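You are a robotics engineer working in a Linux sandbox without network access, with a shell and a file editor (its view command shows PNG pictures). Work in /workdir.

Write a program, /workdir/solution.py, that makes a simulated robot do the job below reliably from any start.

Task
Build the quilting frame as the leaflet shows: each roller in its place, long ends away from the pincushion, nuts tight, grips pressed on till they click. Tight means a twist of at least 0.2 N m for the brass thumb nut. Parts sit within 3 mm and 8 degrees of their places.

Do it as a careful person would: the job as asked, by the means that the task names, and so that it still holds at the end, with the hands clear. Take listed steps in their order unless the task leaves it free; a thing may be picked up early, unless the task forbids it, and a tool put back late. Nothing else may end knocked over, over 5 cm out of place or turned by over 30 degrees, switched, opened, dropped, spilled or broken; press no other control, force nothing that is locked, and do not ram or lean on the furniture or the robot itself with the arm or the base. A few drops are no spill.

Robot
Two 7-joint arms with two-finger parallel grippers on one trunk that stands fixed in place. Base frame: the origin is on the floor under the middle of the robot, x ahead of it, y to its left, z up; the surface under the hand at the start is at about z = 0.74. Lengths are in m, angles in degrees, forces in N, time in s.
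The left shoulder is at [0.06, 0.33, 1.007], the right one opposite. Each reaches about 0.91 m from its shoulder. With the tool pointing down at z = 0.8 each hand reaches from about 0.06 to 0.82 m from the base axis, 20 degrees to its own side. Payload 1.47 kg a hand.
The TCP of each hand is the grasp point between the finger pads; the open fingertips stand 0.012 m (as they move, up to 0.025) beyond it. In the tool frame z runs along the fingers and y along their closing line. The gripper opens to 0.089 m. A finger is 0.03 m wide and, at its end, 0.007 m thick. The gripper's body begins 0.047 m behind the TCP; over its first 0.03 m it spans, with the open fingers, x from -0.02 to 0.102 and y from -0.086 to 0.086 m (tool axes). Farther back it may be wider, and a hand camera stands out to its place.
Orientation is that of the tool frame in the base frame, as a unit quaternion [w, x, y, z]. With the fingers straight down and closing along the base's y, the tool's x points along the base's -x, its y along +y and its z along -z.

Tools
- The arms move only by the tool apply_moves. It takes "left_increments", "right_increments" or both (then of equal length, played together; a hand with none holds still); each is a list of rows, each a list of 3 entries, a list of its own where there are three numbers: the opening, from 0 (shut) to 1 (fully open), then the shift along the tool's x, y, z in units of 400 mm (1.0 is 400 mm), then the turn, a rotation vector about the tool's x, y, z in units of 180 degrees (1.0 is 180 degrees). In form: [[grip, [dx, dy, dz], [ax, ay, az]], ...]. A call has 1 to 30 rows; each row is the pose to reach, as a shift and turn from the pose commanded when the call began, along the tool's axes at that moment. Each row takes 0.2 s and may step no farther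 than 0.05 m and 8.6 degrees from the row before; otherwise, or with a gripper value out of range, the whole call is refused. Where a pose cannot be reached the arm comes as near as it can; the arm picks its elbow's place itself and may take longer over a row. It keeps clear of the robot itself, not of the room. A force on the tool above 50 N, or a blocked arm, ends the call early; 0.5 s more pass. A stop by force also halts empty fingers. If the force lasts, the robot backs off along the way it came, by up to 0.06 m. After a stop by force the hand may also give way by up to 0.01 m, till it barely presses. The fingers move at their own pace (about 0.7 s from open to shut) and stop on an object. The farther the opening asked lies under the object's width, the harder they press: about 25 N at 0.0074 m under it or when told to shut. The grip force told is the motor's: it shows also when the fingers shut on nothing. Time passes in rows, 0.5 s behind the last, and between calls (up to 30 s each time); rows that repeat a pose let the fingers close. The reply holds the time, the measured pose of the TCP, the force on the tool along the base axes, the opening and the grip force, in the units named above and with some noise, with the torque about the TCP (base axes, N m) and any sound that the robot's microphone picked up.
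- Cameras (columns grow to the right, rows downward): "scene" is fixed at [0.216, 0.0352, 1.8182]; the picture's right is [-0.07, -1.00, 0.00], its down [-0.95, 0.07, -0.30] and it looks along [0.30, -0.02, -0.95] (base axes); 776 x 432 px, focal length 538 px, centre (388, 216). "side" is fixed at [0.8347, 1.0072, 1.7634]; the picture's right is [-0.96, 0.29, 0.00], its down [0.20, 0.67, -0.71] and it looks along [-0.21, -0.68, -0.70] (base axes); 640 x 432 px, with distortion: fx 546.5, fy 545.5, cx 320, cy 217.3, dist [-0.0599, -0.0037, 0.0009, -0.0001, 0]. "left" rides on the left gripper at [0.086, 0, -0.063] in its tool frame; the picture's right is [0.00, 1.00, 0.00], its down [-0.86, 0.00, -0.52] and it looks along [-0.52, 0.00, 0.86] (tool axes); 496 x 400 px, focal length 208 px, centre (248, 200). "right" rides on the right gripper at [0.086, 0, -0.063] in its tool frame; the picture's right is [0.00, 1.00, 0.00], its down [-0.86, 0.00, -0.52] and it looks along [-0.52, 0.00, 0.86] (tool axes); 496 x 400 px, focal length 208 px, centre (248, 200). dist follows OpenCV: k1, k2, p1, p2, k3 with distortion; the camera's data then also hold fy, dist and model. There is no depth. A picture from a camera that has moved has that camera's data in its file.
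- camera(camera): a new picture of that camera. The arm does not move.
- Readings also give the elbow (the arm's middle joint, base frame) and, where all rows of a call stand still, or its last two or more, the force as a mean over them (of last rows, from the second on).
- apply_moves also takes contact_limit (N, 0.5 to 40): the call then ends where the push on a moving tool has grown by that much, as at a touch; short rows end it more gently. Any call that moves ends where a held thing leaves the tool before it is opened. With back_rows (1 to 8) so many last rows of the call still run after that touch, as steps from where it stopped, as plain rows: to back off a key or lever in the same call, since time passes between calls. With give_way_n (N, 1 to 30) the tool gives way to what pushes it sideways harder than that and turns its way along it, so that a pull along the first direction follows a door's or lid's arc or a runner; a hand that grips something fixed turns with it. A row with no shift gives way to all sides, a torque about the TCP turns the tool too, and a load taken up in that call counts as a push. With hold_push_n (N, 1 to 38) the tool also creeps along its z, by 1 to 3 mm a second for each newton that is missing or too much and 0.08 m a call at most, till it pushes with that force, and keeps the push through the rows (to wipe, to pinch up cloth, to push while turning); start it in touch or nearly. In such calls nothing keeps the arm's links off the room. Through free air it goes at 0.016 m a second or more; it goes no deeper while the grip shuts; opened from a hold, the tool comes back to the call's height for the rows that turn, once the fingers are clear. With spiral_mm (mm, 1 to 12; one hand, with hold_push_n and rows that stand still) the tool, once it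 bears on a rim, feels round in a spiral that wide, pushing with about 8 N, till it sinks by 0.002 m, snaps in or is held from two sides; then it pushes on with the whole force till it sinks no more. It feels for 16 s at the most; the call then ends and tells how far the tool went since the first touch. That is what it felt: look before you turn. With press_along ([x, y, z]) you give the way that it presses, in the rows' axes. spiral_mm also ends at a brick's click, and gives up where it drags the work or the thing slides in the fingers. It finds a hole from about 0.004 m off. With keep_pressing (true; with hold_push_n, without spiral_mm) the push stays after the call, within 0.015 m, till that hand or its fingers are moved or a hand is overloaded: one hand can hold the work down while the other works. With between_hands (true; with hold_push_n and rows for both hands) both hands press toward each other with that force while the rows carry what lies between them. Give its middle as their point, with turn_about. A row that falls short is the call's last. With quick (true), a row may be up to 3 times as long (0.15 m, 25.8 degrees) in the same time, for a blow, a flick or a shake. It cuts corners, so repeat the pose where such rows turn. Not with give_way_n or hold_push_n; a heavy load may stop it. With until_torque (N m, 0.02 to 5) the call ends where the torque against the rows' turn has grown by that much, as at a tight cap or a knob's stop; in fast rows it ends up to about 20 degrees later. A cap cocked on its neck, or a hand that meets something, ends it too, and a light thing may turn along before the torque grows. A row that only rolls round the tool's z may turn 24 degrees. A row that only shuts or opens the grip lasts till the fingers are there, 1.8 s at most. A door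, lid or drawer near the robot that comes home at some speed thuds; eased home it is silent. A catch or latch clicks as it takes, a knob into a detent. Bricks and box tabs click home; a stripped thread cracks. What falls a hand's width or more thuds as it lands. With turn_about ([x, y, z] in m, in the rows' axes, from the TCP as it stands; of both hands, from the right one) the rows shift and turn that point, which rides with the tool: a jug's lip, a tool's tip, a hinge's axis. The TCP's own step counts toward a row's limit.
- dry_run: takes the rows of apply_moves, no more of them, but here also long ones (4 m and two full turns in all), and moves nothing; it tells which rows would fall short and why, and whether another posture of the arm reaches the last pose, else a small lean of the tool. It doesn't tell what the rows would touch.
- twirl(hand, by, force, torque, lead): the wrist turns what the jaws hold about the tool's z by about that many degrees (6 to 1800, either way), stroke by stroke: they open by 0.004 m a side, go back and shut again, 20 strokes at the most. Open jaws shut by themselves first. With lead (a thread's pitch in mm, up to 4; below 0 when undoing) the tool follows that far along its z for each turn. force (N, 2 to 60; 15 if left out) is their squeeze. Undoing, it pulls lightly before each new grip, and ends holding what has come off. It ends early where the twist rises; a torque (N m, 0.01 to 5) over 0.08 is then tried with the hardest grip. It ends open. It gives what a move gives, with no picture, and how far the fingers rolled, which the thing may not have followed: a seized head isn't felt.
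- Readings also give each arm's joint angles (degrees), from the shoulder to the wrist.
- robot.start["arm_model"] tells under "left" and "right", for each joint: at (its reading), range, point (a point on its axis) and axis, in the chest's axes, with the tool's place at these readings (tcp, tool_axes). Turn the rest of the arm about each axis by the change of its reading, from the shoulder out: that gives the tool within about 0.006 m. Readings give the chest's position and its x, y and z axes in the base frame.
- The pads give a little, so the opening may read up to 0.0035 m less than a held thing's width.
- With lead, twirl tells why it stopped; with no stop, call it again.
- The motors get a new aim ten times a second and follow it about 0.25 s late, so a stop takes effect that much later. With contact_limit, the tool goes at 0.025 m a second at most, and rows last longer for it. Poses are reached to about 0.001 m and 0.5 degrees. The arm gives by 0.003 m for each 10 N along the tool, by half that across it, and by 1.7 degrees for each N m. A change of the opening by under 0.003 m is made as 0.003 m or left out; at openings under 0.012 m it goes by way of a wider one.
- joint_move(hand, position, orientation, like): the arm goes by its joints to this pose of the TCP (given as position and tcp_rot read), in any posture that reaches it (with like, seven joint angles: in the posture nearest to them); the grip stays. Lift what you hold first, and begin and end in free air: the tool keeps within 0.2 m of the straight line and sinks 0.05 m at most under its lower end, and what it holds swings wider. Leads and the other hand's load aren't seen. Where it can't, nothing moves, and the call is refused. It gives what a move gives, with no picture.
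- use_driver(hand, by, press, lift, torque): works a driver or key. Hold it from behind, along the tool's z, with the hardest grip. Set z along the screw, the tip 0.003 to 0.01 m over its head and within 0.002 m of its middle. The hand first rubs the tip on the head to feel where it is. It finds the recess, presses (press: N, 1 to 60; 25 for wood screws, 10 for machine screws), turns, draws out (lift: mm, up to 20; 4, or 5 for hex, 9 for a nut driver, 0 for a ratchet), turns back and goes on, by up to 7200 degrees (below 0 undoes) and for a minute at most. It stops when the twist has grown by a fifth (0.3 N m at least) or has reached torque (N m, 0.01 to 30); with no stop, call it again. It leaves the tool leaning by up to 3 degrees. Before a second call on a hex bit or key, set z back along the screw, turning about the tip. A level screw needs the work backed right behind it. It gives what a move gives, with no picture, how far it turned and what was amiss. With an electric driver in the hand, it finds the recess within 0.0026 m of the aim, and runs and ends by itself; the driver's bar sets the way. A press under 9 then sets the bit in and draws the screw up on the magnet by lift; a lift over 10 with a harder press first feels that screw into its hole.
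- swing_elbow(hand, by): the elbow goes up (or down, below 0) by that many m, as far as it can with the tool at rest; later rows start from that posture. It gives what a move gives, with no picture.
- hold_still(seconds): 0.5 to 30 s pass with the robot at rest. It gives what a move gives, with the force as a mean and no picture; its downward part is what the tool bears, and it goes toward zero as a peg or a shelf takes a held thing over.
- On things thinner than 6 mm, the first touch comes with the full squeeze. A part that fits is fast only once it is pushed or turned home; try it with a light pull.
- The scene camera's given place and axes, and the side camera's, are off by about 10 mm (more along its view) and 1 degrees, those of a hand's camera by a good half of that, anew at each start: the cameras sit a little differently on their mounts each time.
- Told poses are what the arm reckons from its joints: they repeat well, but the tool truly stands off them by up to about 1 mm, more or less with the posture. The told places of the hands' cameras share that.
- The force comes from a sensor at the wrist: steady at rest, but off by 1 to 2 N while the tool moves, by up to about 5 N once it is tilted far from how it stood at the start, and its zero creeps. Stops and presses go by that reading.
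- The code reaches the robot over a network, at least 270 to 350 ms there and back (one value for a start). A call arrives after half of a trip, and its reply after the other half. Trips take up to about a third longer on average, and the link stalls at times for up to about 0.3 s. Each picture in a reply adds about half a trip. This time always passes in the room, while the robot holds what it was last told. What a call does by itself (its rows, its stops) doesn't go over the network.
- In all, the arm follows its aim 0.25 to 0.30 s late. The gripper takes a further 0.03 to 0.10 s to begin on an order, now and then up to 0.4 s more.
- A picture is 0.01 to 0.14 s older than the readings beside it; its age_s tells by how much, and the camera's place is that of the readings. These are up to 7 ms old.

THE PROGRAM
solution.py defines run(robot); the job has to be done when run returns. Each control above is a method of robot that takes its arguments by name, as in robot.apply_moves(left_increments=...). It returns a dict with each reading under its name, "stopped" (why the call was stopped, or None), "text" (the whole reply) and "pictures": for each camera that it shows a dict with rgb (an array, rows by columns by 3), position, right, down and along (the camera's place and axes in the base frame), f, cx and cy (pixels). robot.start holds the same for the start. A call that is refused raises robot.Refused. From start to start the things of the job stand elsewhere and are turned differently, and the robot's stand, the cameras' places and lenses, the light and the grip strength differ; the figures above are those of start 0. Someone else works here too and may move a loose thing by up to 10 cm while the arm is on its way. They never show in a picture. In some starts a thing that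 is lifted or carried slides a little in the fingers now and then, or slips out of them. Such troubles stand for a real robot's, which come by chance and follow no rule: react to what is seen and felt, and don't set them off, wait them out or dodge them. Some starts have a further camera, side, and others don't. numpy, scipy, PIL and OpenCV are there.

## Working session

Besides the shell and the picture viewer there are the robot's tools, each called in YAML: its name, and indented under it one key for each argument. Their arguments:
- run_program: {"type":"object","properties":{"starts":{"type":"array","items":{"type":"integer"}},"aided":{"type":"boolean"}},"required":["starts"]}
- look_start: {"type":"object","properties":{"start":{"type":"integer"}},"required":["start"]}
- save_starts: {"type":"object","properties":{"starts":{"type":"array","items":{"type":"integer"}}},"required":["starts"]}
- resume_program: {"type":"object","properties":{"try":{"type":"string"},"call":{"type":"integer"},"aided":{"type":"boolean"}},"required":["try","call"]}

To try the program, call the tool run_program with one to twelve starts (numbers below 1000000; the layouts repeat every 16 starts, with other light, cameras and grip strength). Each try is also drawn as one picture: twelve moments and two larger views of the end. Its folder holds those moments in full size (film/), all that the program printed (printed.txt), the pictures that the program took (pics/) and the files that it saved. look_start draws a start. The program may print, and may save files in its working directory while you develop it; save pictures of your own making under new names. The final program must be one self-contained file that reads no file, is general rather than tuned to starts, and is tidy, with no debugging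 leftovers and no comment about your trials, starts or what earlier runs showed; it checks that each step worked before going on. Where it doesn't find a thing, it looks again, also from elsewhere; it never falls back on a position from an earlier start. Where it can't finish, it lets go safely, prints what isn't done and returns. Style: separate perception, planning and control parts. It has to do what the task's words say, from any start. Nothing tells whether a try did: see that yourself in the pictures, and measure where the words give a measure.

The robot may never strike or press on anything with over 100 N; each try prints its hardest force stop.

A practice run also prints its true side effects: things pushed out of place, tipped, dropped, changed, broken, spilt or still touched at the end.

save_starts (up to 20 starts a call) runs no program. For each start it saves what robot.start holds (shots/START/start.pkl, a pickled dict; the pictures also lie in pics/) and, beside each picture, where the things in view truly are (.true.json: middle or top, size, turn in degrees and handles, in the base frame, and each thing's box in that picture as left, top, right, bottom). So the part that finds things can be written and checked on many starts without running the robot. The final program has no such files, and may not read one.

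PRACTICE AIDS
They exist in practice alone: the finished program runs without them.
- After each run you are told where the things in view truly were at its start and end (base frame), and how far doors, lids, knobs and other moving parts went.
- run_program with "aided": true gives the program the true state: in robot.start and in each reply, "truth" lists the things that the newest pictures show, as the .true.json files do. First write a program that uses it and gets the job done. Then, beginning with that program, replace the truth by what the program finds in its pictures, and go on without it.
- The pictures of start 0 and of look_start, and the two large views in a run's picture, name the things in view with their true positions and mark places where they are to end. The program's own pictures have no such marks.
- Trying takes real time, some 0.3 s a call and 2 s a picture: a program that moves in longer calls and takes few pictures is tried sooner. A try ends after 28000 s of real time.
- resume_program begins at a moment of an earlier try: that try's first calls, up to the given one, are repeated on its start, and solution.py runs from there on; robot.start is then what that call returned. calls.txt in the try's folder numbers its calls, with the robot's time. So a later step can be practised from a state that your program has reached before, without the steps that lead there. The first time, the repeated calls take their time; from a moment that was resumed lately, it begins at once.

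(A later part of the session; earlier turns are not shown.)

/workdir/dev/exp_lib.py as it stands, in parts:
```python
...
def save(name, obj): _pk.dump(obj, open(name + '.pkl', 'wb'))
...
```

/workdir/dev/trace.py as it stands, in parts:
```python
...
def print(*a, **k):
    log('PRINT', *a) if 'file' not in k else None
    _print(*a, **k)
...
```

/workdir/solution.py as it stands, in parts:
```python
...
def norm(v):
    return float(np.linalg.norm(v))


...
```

View /workdir/pics/end040_film.png

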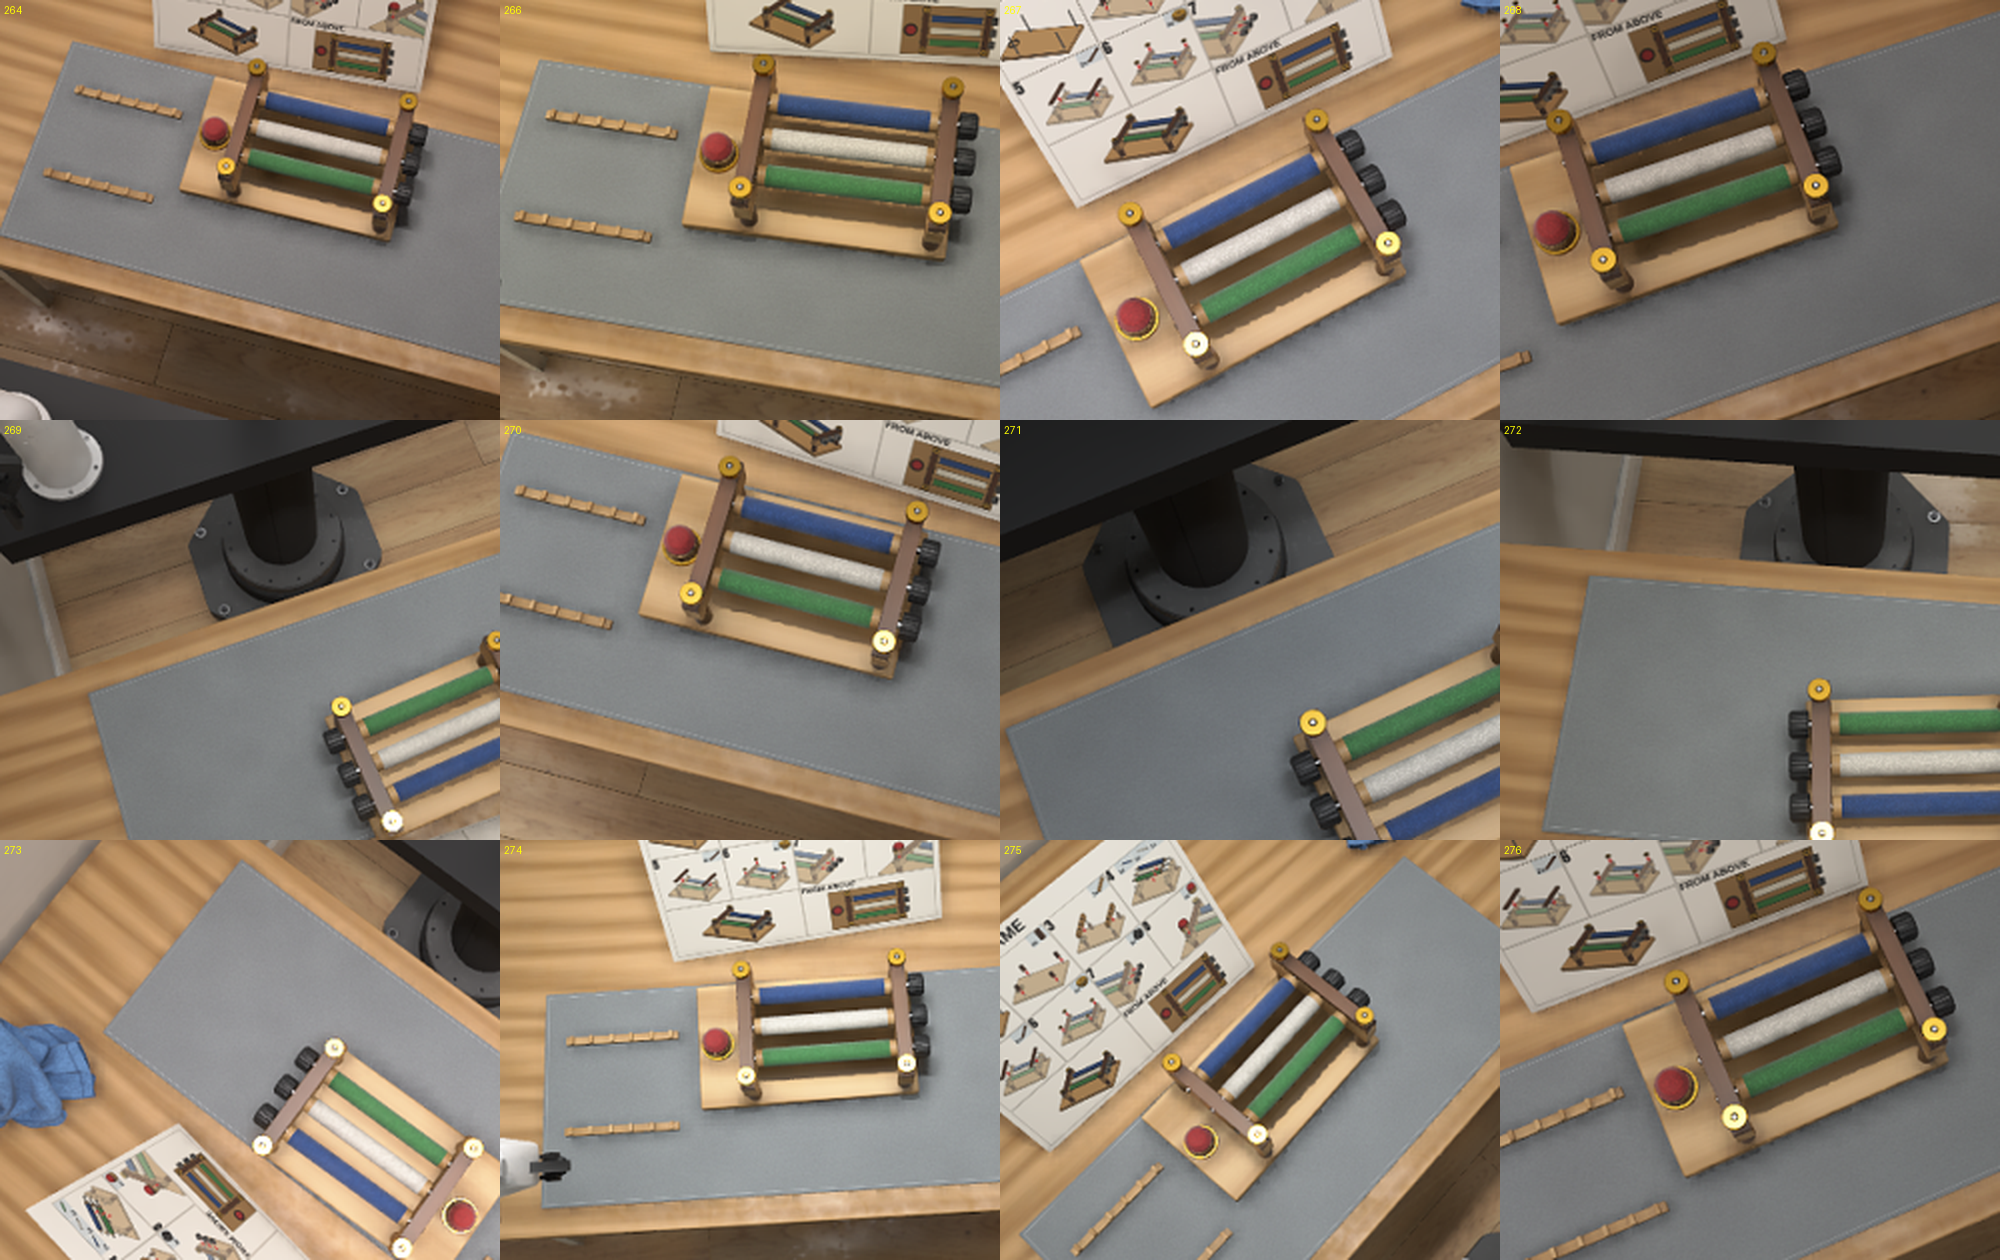

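View /workdir/pics/end040_hand.png

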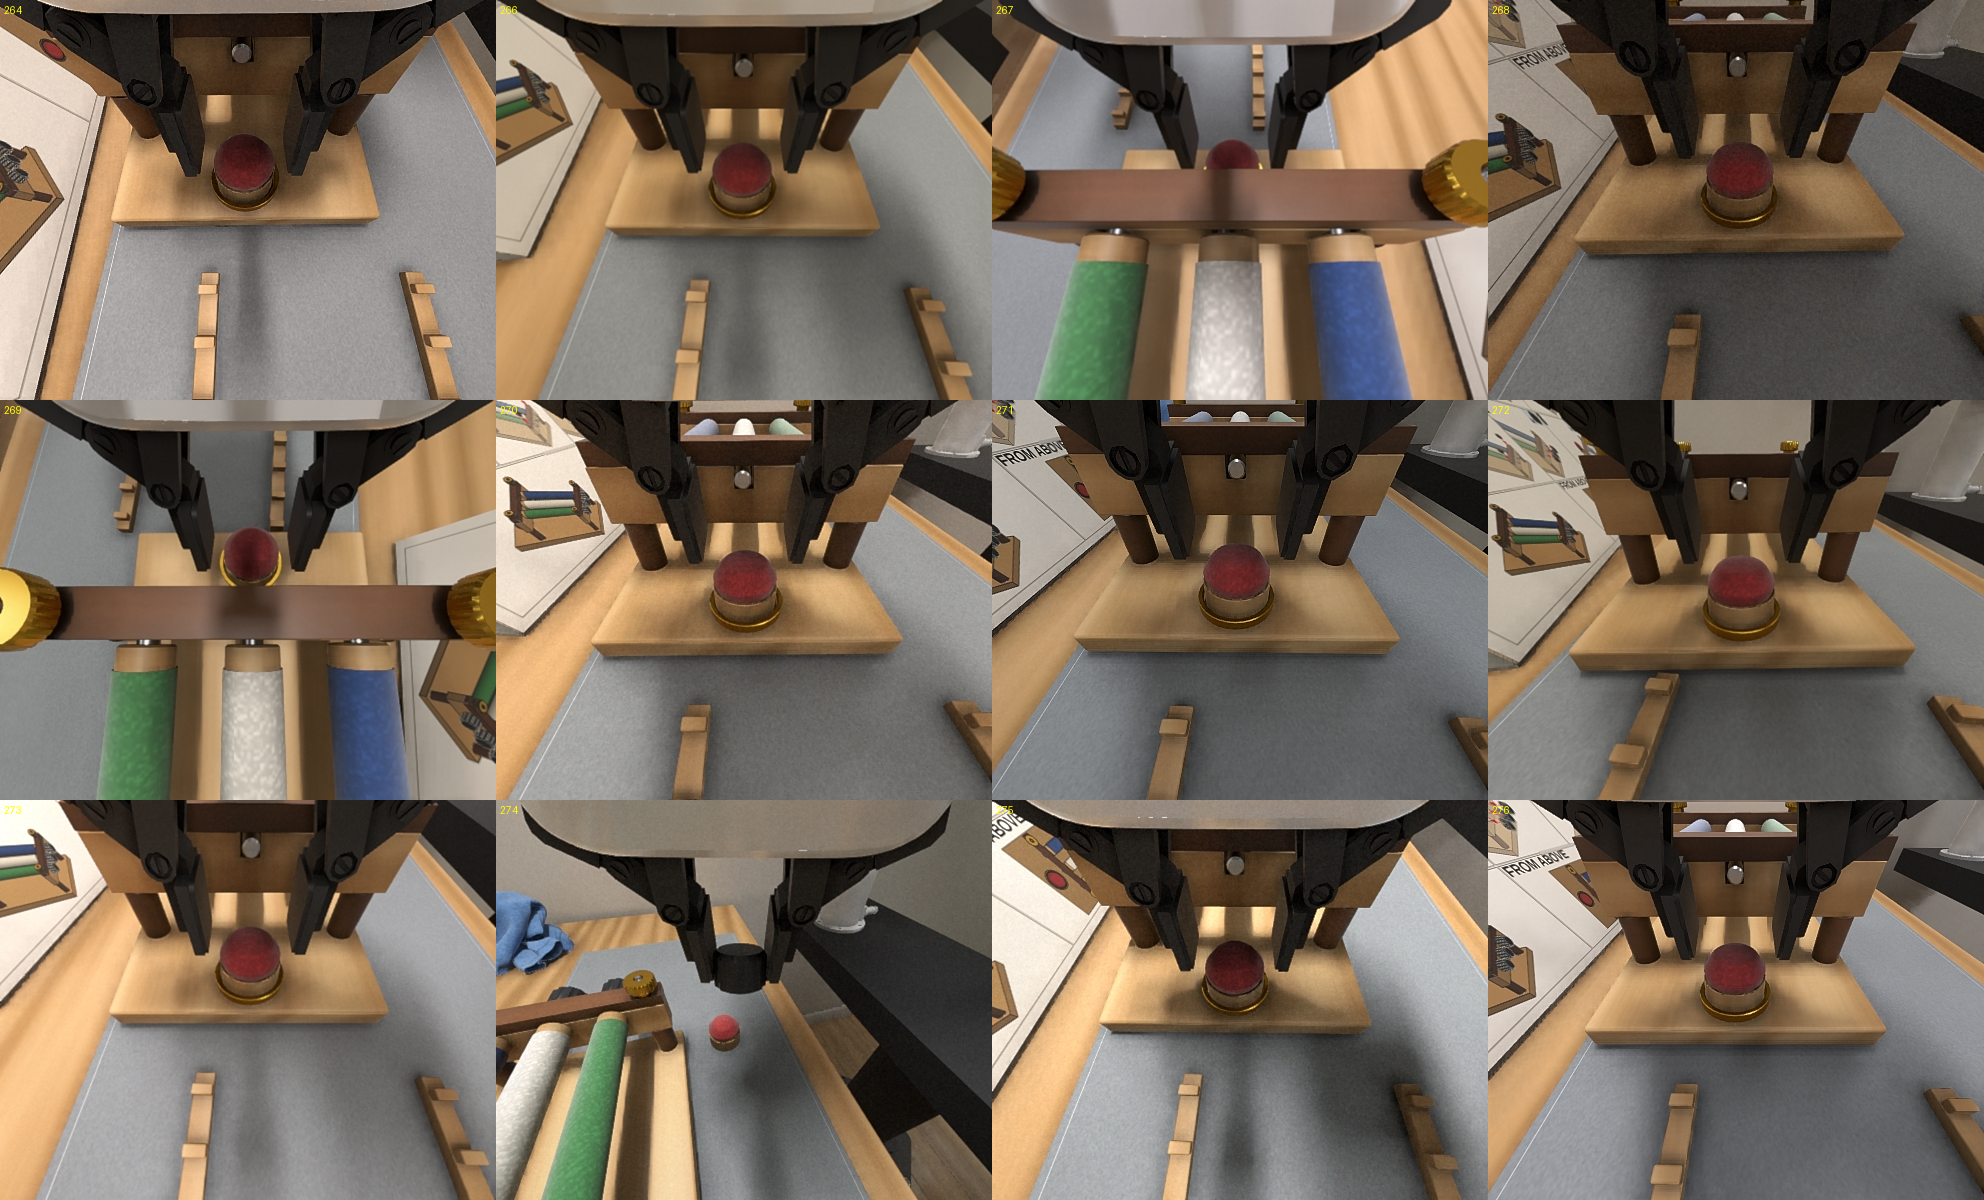

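```bash
cd /workdir; cat > /tmp/chk.py <<'E'
import numpy as np, glob
from PIL import Image
# true end positions (mm): legs x4, cheeks x2, bars x2, rollers x3, pincushion, nuts x3
D={
264:"637 131 481 128 483 -92 639 -90|558 129 561 -90|559 129 561 -91|514 11 560 12 605 12|558 179|483 -91 480 129 636 130",
266:"686 233 531 229 693 14 537 9|608 232 616 12|608 231 616 11|565 112 612 114 658 116|607 281|686 234 537 9 530 229",
267:"481 128 638 130 641 -90 485 -93|560 129 564 -91|560 130 564 -91|516 11 562 11 608 12|559 178|482 128 638 130 485 -92",
268:"637 230 642 9 485 6 481 226|563 8 559 228|559 228 564 8|515 109 561 110 607 112|558 279|637 229 485 6 481 226",
269:"743 171 758 -48 602 -58 587 162|666 167 680 -53|665 167 680 -53|627 46 674 49 719 53|662 216|588 161 743 172 602 -58",
270:"732 13 577 234 576 13 733 233|656 233 653 13|655 233 654 13|609 116 655 115 700 114|656 283|733 233 576 13 577 233",
271:"531 229 687 232 537 9 693 12|609 231 615 11|610 231 615 11|566 112 612 113 658 115|607 281|531 228 537 8 693 12",
272:"524 246 678 263 547 28 702 45|601 255 624 36|601 255 625 36|567 133 614 138 659 143|595 305|678 263 523 246 547 28",
273:"635 179 479 176 641 -40 485 -44|557 178 563 -42|558 178 563 -42|514 59 560 60 606 62|556 228|479 176 635 180 641 -40",
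274:"637 182 641 -38 485 -41 480 179|559 180 563 -40|563 -40 558 180|515 62 561 62 607 63|558 231|480 179 636 182 485 -41",
275:"581 179 737 186 589 -40 744 -35|659 183 666 -37|659 183 666 -37|616 63 663 65 708 67|657 233|744 -35 581 180 588 -40",
276:"629 234 785 236 789 16 632 15|708 235 711 14|711 15 707 235|663 116 709 118 755 117|707 286|788 16 629 234 632 14"}
for s,t in D.items():
    G=[np.array(g.split(),float).reshape(-1,2) for g in t.split('|')]
    c=G[0].mean(0); L=G[0]-c; v=L[L[:,1]>0].mean(0)-L[L[:,1]<0].mean(0); v/=np.linalg.norm(v); R=np.array([[v[1],-v[0]],v])
    P=[(g-c)@R.T for g in G]
    e=[np.linalg.norm(abs(P[0])-[78,110],axis=1).max(),np.linalg.norm(abs(P[1])-[0,110],axis=1).max(),np.linalg.norm(abs(P[2])-[0,110],axis=1).max(),
       abs(P[3][:,0]-[-46,0,46]).max(),np.linalg.norm(P[4]-[0,160]),np.linalg.norm(abs(P[5])-[78,110],axis=1).max()]
    print(s,np.round(e,1),'roller along',P[3][:,1].round(1))
W=Image.new('RGB',(3*640,360))
for k,s in enumerate((269,271,272)):
    im=Image.open(sorted(glob.glob(f'runs/040_start{s}/film/*'))[-1]).convert('RGB'); w,h=im.size
    W.paste(im.crop((w*0.35,h*0.45,w*0.9,h)).resize((640,360),Image.LANCZOS),(k*640,0))
W.save('pics/end040_three.png')
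E
python /tmp/chk.py; grep -n "ROLLER_\|ROLLER =" solution.py | head -8; cmp solution.py bak/solution_039.py && cmp solution.py runs/040_start276/solution.py && echo same
```

```text
264 [1.  1.  0.3 1.1 0.6 1.1] roller along [-7.8 -7.2 -7.7]
266 [0.7 1.2 1.  1.  0.2 0.7] roller along [-7.9 -7.3 -6.6]
267 [0.7 1.  1.4 0.6 0.8 0.7] roller along [-7.  -7.8 -7.5]
268 [0.7 0.5 0.6 0.4 1.3 0.5] roller along [-7.8 -7.7 -6.7]
269 [0.8 1.1 0.5 1.  0.6 0.8] roller along [-7.6 -7.8 -6.9]
270 [0.6 1.  0.3 0.5 0.8 0.6] roller along [-7.5 -8.2 -9. ]
271 [0.7 0.5 1.1 0.2 0.8 0.7] roller along [-7.2 -7.5 -6.8]
272 [0.8 0.6 0.5 0.8 0.7 0.7] roller along [-7.5 -7.6 -7.4]
273 [0.8 0.3 1.  0.2 0.5 0.4] roller along [-7.5 -7.7 -7. ]
274 [0.5 0.7 0.7 0.1 0.7 0.5] roller along [-7.6 -8.5 -8.4]
275 [0.9 0.7 0.7 1.  0.7 0.6] roller along [-7.9 -7.5 -7. ]
276 [1.1 1.4 0.6 0.1 1.1 0.7] roller along [-8.5 -7.3 -9. ]
305:ROLLER_X, GRIP_SOCKET, RACK_LIFT = 0.030, 0.0115, 0.008
468:    rollers = [Seat(kind, make_pose((ROLLER_X, y, AXLE_Z)), 0.019, 0.003, notches) for kind, y in zip(ROLLERS, (NOTCH_PITCH, 0, -NOTCH_PITCH))]
2384:        backstop = plan_backstop(Room(self.scene), other, self.scene.base @ make_pose((ROLLER_X, seat.pose[1, 3], AXLE_Z)))
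same
```

View /workdir/pics/end040_three.png

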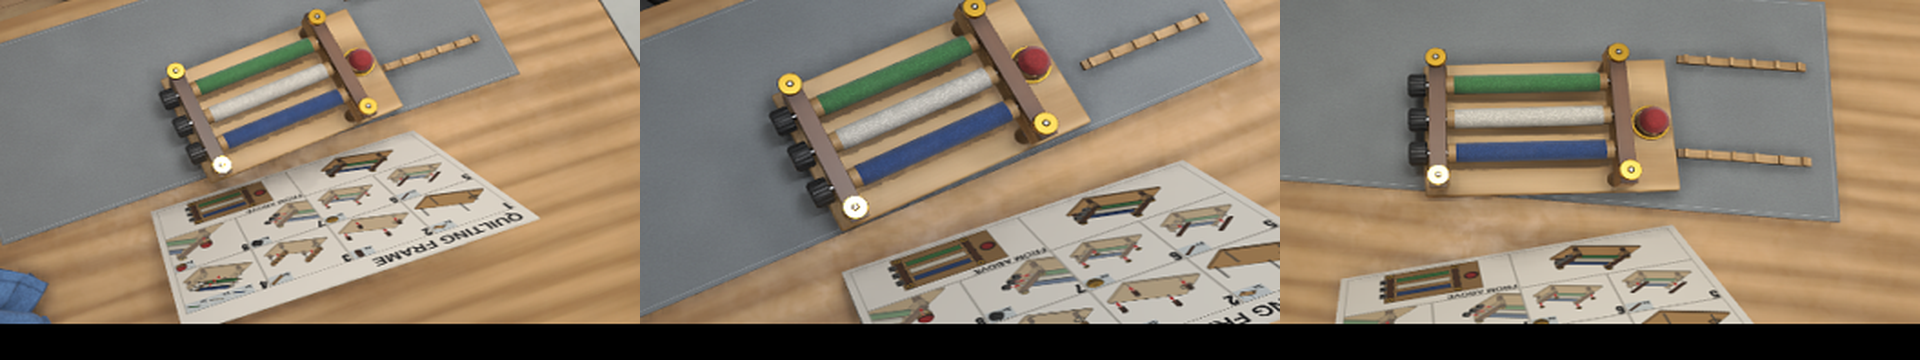

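```bash
cd /workdir; sed -n 296,312p solution.py; grep -n -i "roller" solution.py | sed -n 1,20p | cut -c1-220; cat runs/039_start*/printed.txt runs/040_start*/printed.txt | sort | uniq -c | sort -rn
```

```text
STUD_TOP = 0.122
NUT_START = 0.005  # how high over its seat a nut meets the thread
# The base's frame: its origin is under the board's middle, and x points away from the ring.
STUD_X, STUD_Y = (-0.080, 0.140), 0.0782
RING_X = -0.130
NOTCH_PITCH, NOTCH = 0.046, 0.012
AXLE_Z = BOARD + LEG + CHEEK - NOTCH + 0.005
SHORT_END, LONG_END = 0.1225, 0.1365  # from the middle of a roller's body
END_FOR_END = make_pose(ORIGIN, turn(Z, 180))
ROLLER_X, GRIP_SOCKET, RACK_LIFT = 0.030, 0.0115, 0.008
MAT_HALF = np.array([0.163, 0.418])
BOARD_HALF = np.array([0.160, 0.095])


def base_shape():
    shape = Shape(0.003).block(*BOARD_HALF, BOARD - 0.002)
    # The board's lower edges merge with its shadow.
1:"""Builds the quilting frame: legs, cheeks, rollers, top bars, nuts, grips and pincushion.
303:SHORT_END, LONG_END = 0.1225, 0.1365  # from the middle of a roller's body
305:ROLLER_X, GRIP_SOCKET, RACK_LIFT = 0.030, 0.0115, 0.008
335:def roller_shape():
420:ROLLERS = tuple(Kind(f"{colour} roller", 1, roller_shape(), colour, 0.026, 0.0, 0.007,
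432:KINDS = ROLLERS + (CHEEKS, BARS, PINCUSHION, LEGS, NUTS, GRIPS)
468:    rollers = [Seat(kind, make_pose((ROLLER_X, y, AXLE_Z)), 0.019, 0.003, notches) for kind, y in zip(ROLLERS, (NOTCH_PITCH, 0, -NOTCH_PITCH))]
469:    grips = [Seat(GRIPS, roller.pose @ make_pose((LONG_END - GRIP_SOCKET, 0, 0), turn(Y, 90)), GRIP_SOCKET, 0.0,
470:                  Shape(0.0008).rod(roller.pose[:3, 3], 0, 0.121, LONG_END, 0.005, (False, True))) for roller in rollers]
473:    return [on_stud(LEGS, BOARD, 0.016), cheeks, rollers, on_two_studs(BARS, bar_z, 0.007), on_stud(NUTS, nut_z, 0.007), grips, [pincushion]]
837:    """What is known of the mat, the frame, the rollers' rack and the loose parts."""
873:        return part.kind in ROLLERS or (even and (not part.kind.long or angle_between(part.pose[:3, 2], Z) < 3))
1006:            rollers = [part for part in self.loose if part.kind in ROLLERS]
1007:            if self.rack is None and len(rollers) == 3:
1008:                self.rack = make_pose(np.mean([part.middle() for part in rollers], axis=0), rollers[0].pose[:3, :3])
1097:        return self.pointed(best, known) if best and self.kind in ROLLERS else best
1099:    def pointed(self, roller, known):
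1100:        """A roller, turned end for end if it lies the other way round. Its two ways fit its outline nearly alike."""
1101:        expected = 0.2 * known.pose[:3, 0] @ roller.pose[:3, 0] if known else 0
1102:        return roller if long_end_evidence(self.views, roller.pose) + expected >= 0 else replace(roller, pose=roller.pose @ END_FOR_END)
     24 The frame is built.
      4 Setback: the bar does not go on.
      4 Setback: a grip is not where it was.
      3 Setback: the bar slipped out of the right hand.
      3 Setback: a leg is not where it was.
      2 Setback: the nut does not go on.
      2 Setback: the leg slipped out of the left hand.
      2 Setback: the hand did not close on a leg.
      2 Setback: the bar has to be taken anew.
      2 Setback: a bar lies otherwise than it seemed.
      1 Setback: the pincushion slipped out of the left hand.
      1 Setback: the nut slipped out of the left hand.
      1 Setback: the nut has to be taken anew.
      1 Setback: the hand met something over a bar.
      1 Setback: the hand did not close on a grip.
      1 Setback: the hand did not close on a bar.
      1 Setback: the grip slipped out of the right hand.
      1 Setback: the cheek slipped out of the left hand.
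      1 Setback: a nut is not where it was.
      1 Setback: a bar is not where it was.
```

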